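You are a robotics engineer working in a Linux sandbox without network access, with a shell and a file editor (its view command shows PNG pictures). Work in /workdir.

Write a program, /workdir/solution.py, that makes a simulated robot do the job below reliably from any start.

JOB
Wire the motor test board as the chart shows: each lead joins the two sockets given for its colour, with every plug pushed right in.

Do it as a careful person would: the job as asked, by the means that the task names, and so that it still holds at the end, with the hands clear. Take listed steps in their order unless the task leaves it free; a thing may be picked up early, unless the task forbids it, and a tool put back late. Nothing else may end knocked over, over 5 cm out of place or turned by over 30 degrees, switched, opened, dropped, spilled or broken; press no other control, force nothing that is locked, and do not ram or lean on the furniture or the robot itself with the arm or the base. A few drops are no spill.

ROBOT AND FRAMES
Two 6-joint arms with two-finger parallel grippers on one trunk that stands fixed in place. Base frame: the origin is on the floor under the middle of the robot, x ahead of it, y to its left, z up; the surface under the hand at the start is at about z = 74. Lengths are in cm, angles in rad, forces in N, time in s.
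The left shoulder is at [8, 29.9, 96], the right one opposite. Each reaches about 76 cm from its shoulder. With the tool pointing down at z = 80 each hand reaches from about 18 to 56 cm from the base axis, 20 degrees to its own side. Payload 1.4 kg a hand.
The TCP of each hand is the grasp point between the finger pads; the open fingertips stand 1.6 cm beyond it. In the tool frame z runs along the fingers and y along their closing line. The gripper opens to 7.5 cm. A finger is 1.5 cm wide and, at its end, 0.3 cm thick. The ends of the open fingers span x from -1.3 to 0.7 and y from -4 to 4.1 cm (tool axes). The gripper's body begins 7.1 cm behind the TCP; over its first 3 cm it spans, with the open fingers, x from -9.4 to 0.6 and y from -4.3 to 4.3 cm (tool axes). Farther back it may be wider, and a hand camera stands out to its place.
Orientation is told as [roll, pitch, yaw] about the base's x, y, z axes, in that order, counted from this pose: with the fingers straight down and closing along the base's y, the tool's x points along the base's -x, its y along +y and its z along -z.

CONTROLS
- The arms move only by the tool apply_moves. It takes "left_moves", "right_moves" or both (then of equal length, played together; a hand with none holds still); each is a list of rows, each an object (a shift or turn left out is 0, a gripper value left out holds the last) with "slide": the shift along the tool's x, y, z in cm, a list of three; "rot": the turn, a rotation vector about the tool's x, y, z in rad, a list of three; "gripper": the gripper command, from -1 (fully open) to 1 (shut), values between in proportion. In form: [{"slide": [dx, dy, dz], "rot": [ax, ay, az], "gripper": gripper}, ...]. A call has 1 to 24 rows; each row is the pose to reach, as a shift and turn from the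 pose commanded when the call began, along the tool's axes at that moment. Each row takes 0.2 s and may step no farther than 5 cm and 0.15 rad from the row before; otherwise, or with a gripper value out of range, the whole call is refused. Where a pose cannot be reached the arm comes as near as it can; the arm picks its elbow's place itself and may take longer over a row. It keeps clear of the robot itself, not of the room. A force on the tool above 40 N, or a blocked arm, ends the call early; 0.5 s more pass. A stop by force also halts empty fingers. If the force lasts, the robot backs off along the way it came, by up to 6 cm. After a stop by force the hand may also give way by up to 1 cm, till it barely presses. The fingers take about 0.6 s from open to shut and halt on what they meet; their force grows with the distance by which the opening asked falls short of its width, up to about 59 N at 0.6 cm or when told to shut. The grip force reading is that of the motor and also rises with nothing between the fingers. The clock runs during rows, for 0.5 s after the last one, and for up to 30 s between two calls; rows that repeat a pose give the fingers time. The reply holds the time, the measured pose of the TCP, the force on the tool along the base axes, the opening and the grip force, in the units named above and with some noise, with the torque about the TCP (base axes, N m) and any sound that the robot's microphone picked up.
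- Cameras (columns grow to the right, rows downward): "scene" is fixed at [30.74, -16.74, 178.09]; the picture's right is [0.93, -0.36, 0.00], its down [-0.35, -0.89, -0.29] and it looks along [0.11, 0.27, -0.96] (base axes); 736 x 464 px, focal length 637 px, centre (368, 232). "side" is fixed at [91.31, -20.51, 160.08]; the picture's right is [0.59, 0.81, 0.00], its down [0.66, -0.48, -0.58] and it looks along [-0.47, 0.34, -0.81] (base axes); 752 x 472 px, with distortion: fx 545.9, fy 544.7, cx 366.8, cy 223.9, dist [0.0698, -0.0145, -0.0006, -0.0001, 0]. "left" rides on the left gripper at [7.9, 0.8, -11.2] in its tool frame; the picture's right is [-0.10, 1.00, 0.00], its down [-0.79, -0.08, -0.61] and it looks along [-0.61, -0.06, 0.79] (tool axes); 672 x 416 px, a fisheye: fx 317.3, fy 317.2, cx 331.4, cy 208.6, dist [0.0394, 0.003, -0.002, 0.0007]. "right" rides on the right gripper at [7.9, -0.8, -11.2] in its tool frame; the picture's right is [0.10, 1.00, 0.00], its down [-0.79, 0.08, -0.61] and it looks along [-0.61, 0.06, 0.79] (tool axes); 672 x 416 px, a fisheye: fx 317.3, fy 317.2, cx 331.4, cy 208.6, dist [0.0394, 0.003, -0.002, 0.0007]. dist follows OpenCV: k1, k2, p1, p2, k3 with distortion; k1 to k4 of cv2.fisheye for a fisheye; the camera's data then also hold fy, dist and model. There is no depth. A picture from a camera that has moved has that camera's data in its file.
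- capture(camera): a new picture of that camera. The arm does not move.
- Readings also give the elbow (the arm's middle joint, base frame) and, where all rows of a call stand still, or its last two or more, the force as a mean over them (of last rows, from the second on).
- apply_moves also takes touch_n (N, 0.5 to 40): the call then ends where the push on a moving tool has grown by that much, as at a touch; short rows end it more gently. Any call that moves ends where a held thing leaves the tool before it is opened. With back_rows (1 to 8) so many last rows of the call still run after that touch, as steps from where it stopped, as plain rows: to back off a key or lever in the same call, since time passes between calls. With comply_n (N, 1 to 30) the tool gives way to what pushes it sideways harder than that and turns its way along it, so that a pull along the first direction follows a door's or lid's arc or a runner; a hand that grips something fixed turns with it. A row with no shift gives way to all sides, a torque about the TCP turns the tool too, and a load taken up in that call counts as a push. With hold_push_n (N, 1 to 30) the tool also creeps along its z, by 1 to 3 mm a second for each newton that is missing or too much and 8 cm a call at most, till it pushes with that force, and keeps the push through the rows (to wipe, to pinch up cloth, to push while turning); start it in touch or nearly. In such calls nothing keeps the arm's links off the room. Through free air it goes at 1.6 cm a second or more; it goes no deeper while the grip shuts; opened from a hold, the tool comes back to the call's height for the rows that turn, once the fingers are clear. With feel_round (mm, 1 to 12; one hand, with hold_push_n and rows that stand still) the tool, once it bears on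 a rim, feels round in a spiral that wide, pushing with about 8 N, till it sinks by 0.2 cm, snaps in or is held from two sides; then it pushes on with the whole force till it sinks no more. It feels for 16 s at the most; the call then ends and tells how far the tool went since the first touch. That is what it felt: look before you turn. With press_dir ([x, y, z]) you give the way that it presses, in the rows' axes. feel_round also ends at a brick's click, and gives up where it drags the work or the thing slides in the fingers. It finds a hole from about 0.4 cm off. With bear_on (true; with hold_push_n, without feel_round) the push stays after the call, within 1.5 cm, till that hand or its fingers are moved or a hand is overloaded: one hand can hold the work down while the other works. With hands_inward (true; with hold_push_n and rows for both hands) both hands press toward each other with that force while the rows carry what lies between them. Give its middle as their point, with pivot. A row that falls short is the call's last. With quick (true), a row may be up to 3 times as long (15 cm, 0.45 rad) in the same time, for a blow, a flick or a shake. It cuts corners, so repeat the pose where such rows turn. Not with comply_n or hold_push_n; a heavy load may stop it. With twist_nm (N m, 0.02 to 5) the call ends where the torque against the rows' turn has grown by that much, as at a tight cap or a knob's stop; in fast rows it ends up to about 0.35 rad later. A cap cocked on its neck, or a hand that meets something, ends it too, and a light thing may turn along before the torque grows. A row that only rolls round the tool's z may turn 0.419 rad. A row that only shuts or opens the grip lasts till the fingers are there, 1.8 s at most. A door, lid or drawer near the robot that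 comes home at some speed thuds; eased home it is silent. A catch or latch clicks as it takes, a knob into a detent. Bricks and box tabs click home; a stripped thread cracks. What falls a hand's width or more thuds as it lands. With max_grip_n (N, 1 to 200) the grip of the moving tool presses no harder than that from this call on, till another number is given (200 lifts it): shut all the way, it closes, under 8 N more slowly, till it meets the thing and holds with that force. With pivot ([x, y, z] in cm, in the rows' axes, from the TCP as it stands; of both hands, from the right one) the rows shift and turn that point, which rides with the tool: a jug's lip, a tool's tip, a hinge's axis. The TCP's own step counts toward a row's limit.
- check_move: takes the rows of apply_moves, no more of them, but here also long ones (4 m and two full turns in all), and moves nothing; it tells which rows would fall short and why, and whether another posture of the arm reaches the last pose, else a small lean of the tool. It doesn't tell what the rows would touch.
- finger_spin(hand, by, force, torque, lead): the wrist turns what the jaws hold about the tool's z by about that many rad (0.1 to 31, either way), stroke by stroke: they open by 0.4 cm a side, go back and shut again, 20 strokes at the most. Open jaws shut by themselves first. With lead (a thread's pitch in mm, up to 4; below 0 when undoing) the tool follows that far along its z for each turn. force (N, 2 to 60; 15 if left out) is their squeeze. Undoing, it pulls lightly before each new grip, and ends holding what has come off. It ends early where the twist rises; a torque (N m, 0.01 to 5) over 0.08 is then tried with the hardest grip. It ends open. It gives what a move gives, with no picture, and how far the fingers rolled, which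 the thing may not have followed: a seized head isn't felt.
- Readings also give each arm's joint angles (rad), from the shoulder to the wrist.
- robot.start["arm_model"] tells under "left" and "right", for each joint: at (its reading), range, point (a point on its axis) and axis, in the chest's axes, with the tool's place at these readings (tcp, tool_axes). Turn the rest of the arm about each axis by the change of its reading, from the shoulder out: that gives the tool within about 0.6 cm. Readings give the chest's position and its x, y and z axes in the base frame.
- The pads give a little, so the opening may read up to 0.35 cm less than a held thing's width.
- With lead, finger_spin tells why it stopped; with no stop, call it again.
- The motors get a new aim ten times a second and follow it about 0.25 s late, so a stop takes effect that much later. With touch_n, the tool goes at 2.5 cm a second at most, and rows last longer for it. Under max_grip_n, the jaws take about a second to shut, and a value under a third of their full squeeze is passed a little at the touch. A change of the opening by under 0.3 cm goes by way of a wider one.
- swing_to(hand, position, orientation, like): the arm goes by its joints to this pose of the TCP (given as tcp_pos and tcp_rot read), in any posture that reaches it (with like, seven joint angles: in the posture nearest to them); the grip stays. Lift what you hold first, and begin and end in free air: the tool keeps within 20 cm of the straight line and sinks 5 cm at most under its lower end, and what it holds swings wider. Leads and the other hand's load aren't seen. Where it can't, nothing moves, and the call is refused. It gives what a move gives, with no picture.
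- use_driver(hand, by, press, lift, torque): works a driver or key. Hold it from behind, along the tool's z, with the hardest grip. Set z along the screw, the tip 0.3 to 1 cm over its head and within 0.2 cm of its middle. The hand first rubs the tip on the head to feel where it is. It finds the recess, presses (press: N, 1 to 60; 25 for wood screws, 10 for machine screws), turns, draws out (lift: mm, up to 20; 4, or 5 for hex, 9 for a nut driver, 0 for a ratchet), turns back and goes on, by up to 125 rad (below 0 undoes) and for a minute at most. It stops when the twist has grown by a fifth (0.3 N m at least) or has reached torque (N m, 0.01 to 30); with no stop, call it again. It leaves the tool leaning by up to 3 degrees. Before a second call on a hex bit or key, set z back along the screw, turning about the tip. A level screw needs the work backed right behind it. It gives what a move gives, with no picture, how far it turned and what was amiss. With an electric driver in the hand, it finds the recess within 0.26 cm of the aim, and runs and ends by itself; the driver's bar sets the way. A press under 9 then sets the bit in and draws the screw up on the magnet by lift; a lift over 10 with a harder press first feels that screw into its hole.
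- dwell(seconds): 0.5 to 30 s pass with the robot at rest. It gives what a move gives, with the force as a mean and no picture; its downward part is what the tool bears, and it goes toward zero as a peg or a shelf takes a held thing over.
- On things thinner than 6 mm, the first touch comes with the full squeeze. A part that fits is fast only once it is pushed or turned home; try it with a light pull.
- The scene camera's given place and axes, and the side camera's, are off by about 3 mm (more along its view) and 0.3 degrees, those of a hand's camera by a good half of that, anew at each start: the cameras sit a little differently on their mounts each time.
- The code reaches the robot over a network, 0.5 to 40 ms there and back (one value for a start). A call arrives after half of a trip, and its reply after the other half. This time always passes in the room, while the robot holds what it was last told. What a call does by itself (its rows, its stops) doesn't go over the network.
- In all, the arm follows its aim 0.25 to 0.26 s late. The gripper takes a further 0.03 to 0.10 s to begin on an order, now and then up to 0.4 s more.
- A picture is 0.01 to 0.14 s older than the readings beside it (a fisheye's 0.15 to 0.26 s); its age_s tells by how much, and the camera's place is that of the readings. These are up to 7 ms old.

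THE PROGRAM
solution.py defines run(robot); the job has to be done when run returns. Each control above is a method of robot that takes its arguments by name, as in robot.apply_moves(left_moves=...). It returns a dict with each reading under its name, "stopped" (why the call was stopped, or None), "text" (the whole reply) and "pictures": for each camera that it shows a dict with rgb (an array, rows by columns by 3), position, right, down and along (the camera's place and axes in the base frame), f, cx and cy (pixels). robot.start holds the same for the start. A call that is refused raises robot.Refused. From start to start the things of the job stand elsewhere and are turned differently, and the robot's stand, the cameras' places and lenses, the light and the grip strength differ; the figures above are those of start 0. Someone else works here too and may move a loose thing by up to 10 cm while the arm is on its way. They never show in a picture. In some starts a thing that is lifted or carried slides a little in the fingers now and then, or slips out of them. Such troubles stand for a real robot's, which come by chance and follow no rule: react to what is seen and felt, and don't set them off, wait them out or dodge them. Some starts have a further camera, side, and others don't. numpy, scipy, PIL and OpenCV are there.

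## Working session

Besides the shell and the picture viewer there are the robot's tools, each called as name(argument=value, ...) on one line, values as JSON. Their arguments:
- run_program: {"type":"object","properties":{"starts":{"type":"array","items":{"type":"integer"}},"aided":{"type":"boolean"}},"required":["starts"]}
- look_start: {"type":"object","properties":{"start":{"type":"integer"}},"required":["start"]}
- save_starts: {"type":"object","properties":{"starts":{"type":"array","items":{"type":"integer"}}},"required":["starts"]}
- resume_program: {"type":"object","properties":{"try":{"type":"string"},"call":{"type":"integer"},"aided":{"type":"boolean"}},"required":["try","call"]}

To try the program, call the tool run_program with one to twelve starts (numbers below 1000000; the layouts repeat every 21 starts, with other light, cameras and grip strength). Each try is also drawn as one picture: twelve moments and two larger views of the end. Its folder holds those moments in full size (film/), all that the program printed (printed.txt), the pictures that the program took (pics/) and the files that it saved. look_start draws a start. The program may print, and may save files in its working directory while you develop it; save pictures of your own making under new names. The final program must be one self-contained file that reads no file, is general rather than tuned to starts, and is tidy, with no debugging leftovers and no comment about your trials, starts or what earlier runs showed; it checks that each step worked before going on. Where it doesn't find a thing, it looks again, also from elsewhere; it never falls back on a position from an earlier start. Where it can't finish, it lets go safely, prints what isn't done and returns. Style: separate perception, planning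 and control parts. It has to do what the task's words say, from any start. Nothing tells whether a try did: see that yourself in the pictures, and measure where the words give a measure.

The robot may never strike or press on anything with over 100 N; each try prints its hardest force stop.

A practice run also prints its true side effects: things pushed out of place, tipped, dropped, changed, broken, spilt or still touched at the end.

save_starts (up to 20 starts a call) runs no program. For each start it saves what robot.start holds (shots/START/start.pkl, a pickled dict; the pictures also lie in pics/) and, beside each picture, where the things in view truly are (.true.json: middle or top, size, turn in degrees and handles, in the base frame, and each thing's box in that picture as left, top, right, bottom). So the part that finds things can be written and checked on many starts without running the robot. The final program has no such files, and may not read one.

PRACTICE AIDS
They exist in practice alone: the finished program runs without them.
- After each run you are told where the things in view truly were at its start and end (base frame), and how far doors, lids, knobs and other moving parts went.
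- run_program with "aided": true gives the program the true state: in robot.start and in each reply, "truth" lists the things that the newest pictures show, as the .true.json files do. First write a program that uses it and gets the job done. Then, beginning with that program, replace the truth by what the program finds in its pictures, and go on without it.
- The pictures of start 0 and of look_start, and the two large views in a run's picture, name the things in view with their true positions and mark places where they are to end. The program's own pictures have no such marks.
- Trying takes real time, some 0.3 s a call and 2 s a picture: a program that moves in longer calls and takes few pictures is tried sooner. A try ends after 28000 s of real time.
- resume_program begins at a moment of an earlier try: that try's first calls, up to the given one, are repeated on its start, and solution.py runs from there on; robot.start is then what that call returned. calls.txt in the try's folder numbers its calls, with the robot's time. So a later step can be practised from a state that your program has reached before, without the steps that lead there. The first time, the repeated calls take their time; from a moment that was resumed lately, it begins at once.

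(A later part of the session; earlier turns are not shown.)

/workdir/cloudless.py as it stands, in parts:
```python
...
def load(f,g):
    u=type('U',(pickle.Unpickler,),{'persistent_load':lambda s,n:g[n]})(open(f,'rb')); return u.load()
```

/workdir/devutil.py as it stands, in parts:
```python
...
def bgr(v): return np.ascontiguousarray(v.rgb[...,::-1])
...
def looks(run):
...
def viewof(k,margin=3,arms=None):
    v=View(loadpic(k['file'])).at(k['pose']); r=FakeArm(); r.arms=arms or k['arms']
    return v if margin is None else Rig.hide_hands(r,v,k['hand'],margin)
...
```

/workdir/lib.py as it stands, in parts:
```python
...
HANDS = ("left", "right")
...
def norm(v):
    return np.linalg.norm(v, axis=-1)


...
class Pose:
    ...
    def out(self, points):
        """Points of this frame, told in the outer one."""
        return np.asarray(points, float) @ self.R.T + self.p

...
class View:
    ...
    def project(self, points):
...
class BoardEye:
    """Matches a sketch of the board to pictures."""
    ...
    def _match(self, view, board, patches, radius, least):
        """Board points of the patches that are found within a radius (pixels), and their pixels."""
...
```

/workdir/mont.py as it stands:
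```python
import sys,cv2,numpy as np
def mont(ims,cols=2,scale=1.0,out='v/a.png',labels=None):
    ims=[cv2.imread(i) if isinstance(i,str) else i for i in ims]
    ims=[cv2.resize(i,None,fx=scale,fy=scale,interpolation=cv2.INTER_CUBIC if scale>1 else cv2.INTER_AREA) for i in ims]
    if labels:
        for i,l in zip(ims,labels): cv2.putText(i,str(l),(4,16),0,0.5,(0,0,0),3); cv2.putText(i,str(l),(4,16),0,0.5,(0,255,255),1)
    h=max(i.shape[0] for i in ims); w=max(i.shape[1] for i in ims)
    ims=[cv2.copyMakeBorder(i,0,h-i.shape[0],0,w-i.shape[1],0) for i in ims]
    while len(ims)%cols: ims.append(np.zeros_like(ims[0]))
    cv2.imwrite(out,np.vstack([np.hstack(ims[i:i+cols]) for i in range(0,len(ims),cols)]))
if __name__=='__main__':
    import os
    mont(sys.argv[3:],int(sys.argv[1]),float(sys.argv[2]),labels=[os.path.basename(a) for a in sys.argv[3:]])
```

View /workdir/v/a.png

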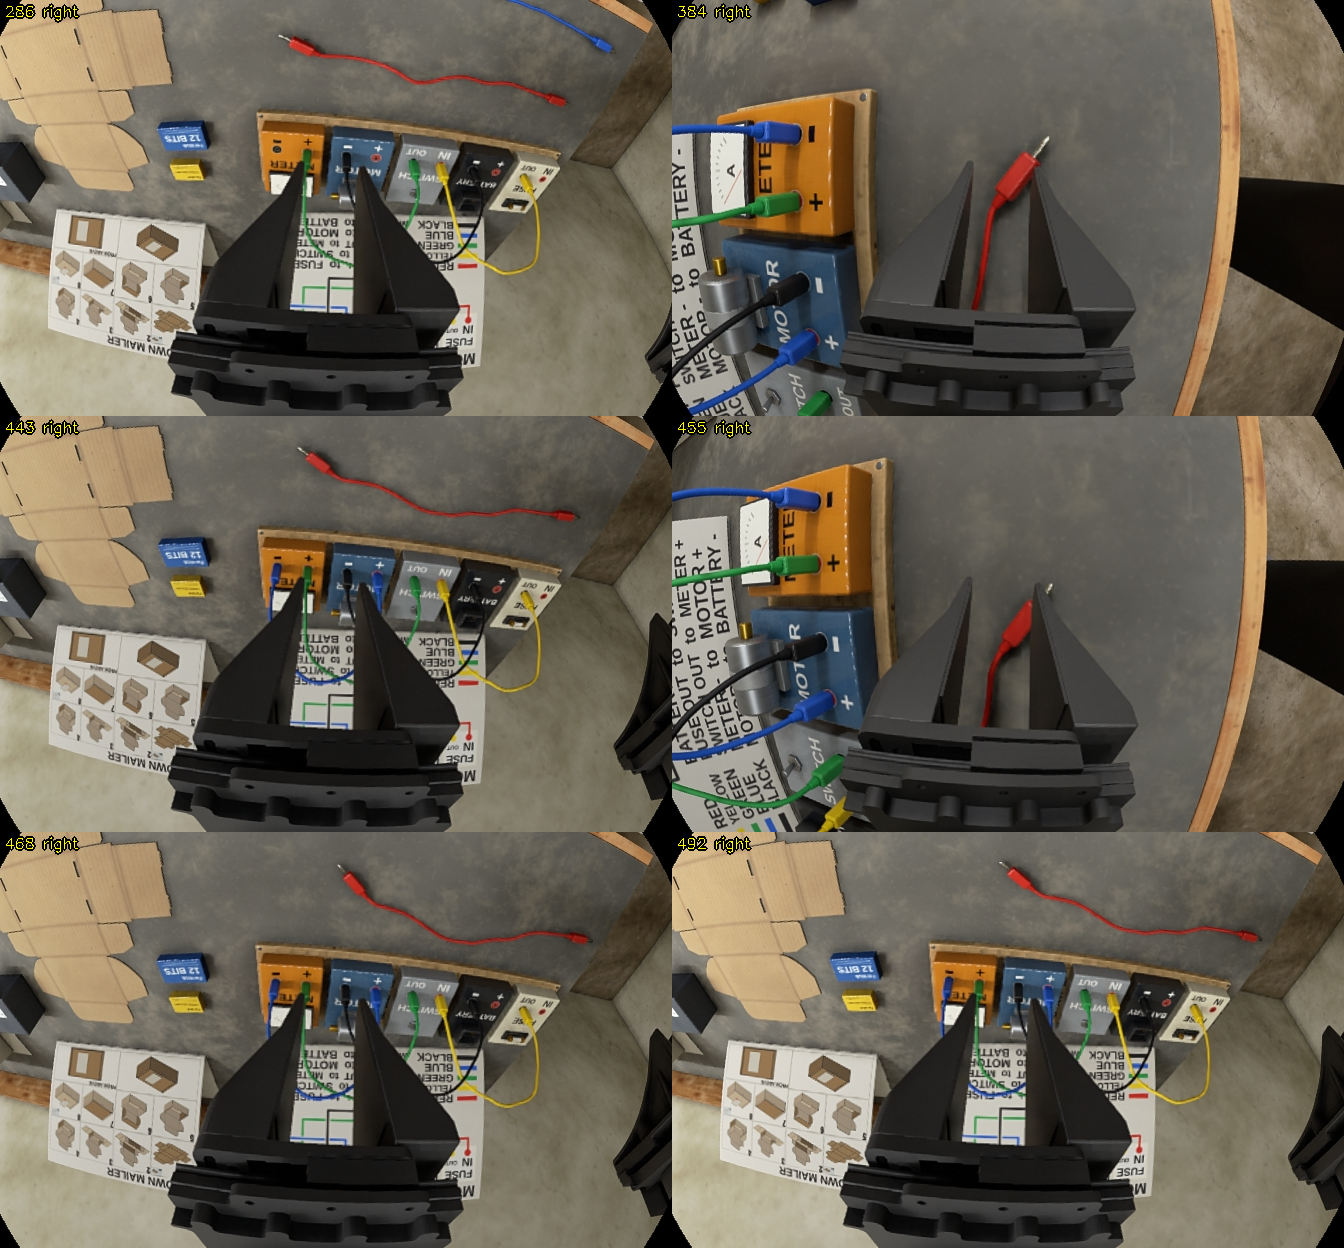

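```bash
cd /workdir; grep ' push \| tip ' runs/019_start0/notes.txt | sed 's/truth=//; s/heard=//' | awk -F'[][ ]' '$2>=329 && $2<=358' | cut -c1-170; cat > /tmp/f1.py <<'EOF'
import sys; sys.path.insert(0,'/workdir')
from devutil import *
L,K=looks(sys.argv[1]); E=BoardEye(); ims=[]
for n in map(int,sys.argv[2].split(',')):
    k=K[n]; v=viewof(k); im=bgr(v).copy(); im[v.hidden]=im[v.hidden]*.8+(40,0,0)
    pts,pix=E._match(v,k['board'],E.FINE,7,0.55)
    for p,u in zip(pts,pix):
        a=v.project(k['board'].out(p)); cv2.circle(im,tuple(a.round().astype(int).tolist()),2,(255,0,255),-1); cv2.line(im,tuple(a.round().astype(int).tolist()),tuple((a+5*(u-a)).round().astype(int).tolist()),(0,255,255),1)
    cv2.putText(im,f"{n} {k['hand']} {k['fixed']} {len(pts)}",(5,400),0,.6,(0,255,255),2); ims.append(im)
while len(ims)%2: ims.append(0*ims[0])
cv2.imwrite('/workdir/v/a.png',np.vstack([np.hstack(ims[i:i+2]) for i in range(0,len(ims),2)]))
EOF
python3 /tmp/f1.py 019 327,328,330,333,351,354
```

```text
[333 t455 r1148] tip 9 est=[ 0.07 -0.03  0.64] ([54.7, -9.8, 80.9], 0)
[336 t458 r1155] tip 9 est=[-0.02 -0.08  0.2 ] ([54.7, -9.8, 80.6], 0)
[337 t459 r1158] push F=[-15.7  -2.2  16. ] felt=[-16.9  -2.1  16. ] tip=[ 0.05 -0.27  0.03] rot=[-1.1 -0.3 -0.5]  ([54.7, -9.8, 80.6], 1)
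[340 t463 r1165] push F=[-3.6 -0.1  3.4] felt=[-2.9  0.2  3.4] tip=[ 0.03 -0.06  0.26] rot=[-1.4 -0.6 -0.3]  ([54.7, -9.7, 80.6], 2)
[340 t463 r1165] push F=[-3.6 -0.1  3.4] felt=[-2.9  0.2  3.4] tip=[ 0.03 -0.06  0.26] rot=[ 0.1 -0.1 -0. ]  ([54.7, -9.7, 80.6], 2)
[341 t464 r1167] push F=[ 1.2  0.6 -1.2] felt=[ 1.4  0.1 -1.2] tip=[-0.25 -0.05  0.22] rot=[-0.   0.7  0.4]  ([54.5, -9.7, 80.5], 2)
[342 t465 r1170] push F=[ 1.1  0.5 -1.2] felt=[ 0.9  0.7 -1.2] tip=[0.18 0.29 1.11] rot=[ 0.6 -0.7  0. ]  ([54.9, -9.7, 81.4], 2)
[351 t473 r1198] tip 9 est=[0.41 0.02 0.6 ] ([54.9, -9.8, 81.0], 0)
[354 t475 r1204] tip 9 est=[0.08 0.01 0.76] ([54.6, -9.9, 81.1], 0)
[355 t477 r1207] tip 9 est=[0.01 0.03 0.28] ([54.5, -10.0, 80.7], 0)
[356 t478 r1210] push F=[-2.8 -0.7  4.8] felt=[-3.9 -1.1  4.8] tip=[0.1  0.   0.14] rot=[ 0.1 -0.8 -0.4]  ([54.6, -9.9, 80.6], 1)
[357 t484 r1225] push F=[0.6 0.2 0.8] felt=[-0.1 -0.6  0.8] tip=[-0.07  0.18 -0.18] rot=[-0.2 -0.  -0. ]  ([54.5, -9.8, 80.2], 0)
[358 t485 r1228] push F=[-2.5 -0.4  3.6] felt=[-2.5  0.   3.6] tip=[ 0.08 -0.01 -0.31] rot=[-0.3 -0.1 -0.2]  ([54.5, -9.8, 80.1], 1)
```

View /workdir/v/a.png

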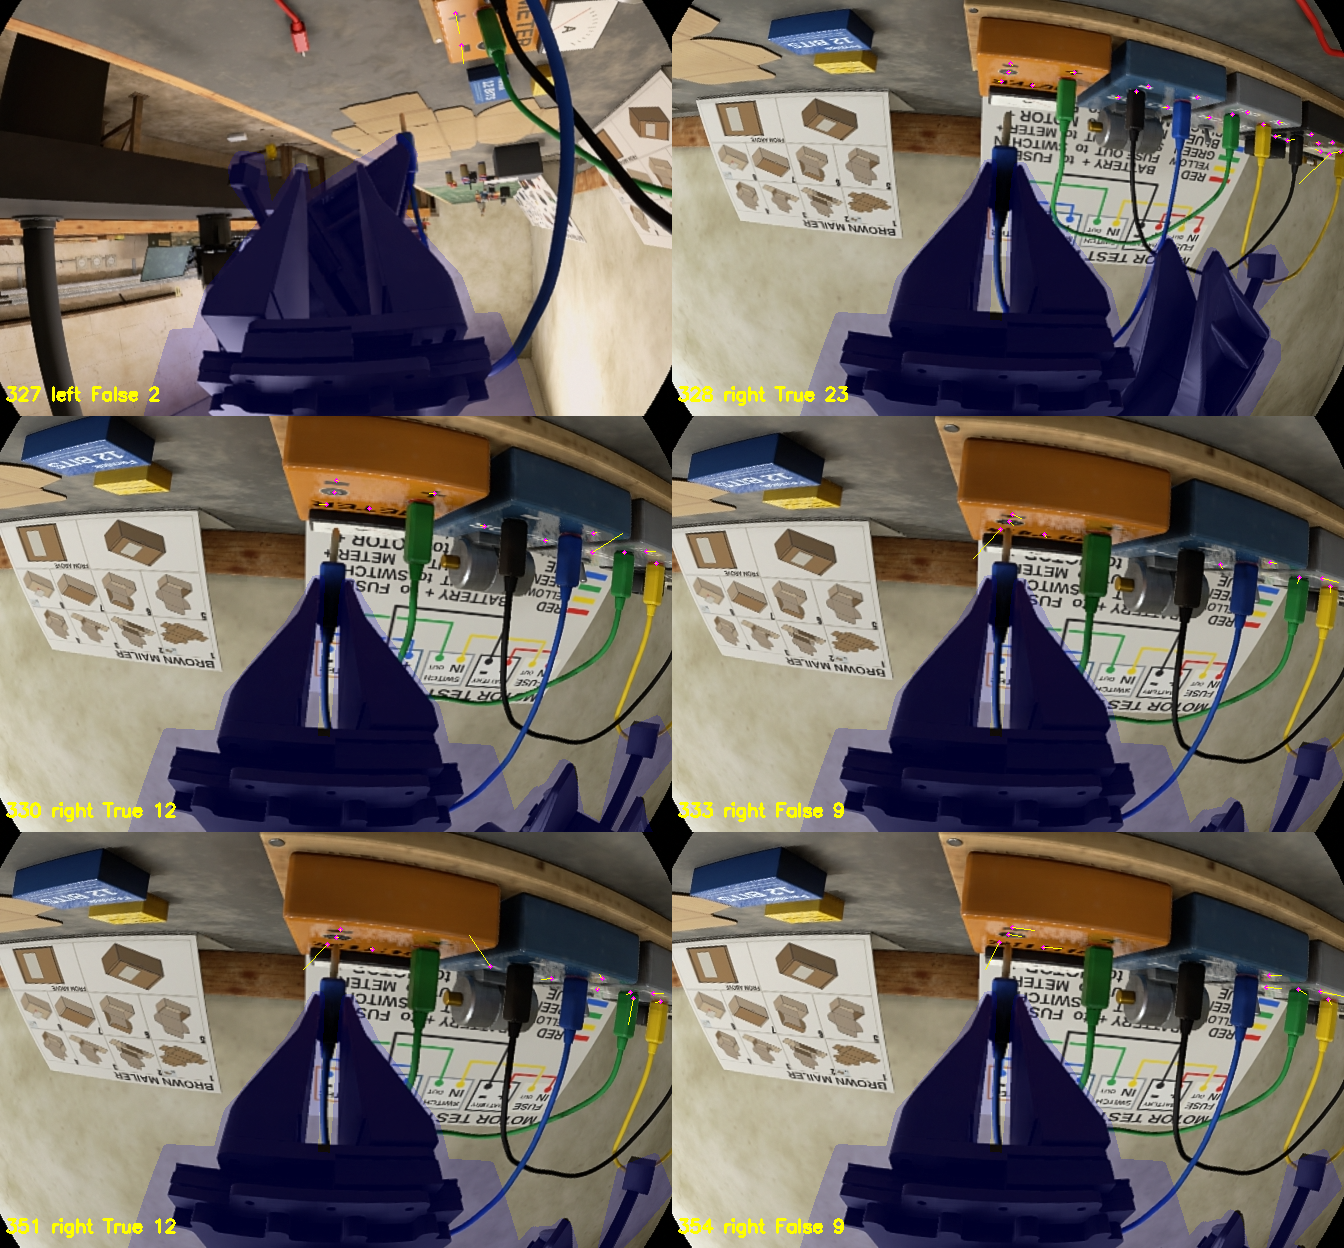

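```bash
cd /workdir; cat > /tmp/f2.py <<'EOF'
import sys; sys.path.insert(0,'/workdir')
from devutil import *
for d in sorted(glob.glob('/workdir/runs/01[4-9]*')):
    try: L=pickle.load(open(d+'/log.pkl','rb'))
    except Exception as e: print(d,e); continue
    F=[np.array(e[4].get(h+'_mean force',e[4][h+'_force'])) for e in L if e[0]=='call' and e[2]=='apply_moves' for h in HANDS if len(e[3].get(h+'_moves',[]))>7 and len(e[3].get(h+'_moves',[]))!=24]
    F=np.array(F)
    if len(F): print(os.path.basename(d),len(F),'rms',np.sqrt(np.median(F**2,0)).round(1),'p90',np.percentile(norm(F),90).round(1),'max',norm(F).max().round(1))
EOF
python3 /tmp/f2.py
```

```text
014_start0 7 rms [1.4 1.2 0.8] p90 2.8 max 3.3
014_start1 12 rms [0.6 0.7 0.7] p90 2.3 max 2.6
/workdir/runs/015_start0 [Errno 2] No such file or directory: '/workdir/runs/015_start0/log.pkl'
016_start0 30 rms [0.9 0.5 0.6] p90 2.6 max 16.8
017_start24 2 rms [1.9 0.8 0.7] p90 2.7 max 3.0
018_start10 6 rms [1.  0.5 0.2] p90 1.9 max 2.3
018_start13 4 rms [0.3 0.3 0.6] p90 1.0 max 1.1
018_start19 4 rms [0.2 0.3 0.7] p90 1.6 max 1.8
018_start3 4 rms [0.5 0.3 0.3] p90 1.6 max 1.8
018_start37 6 rms [0.9 0.8 0.7] p90 2.7 max 3.1
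018_start9 4 rms [1.  0.5 0.3] p90 2.4 max 2.8
019_start0 150 rms [1.1 0.5 0.6] p90 3.3 max 24.9
```

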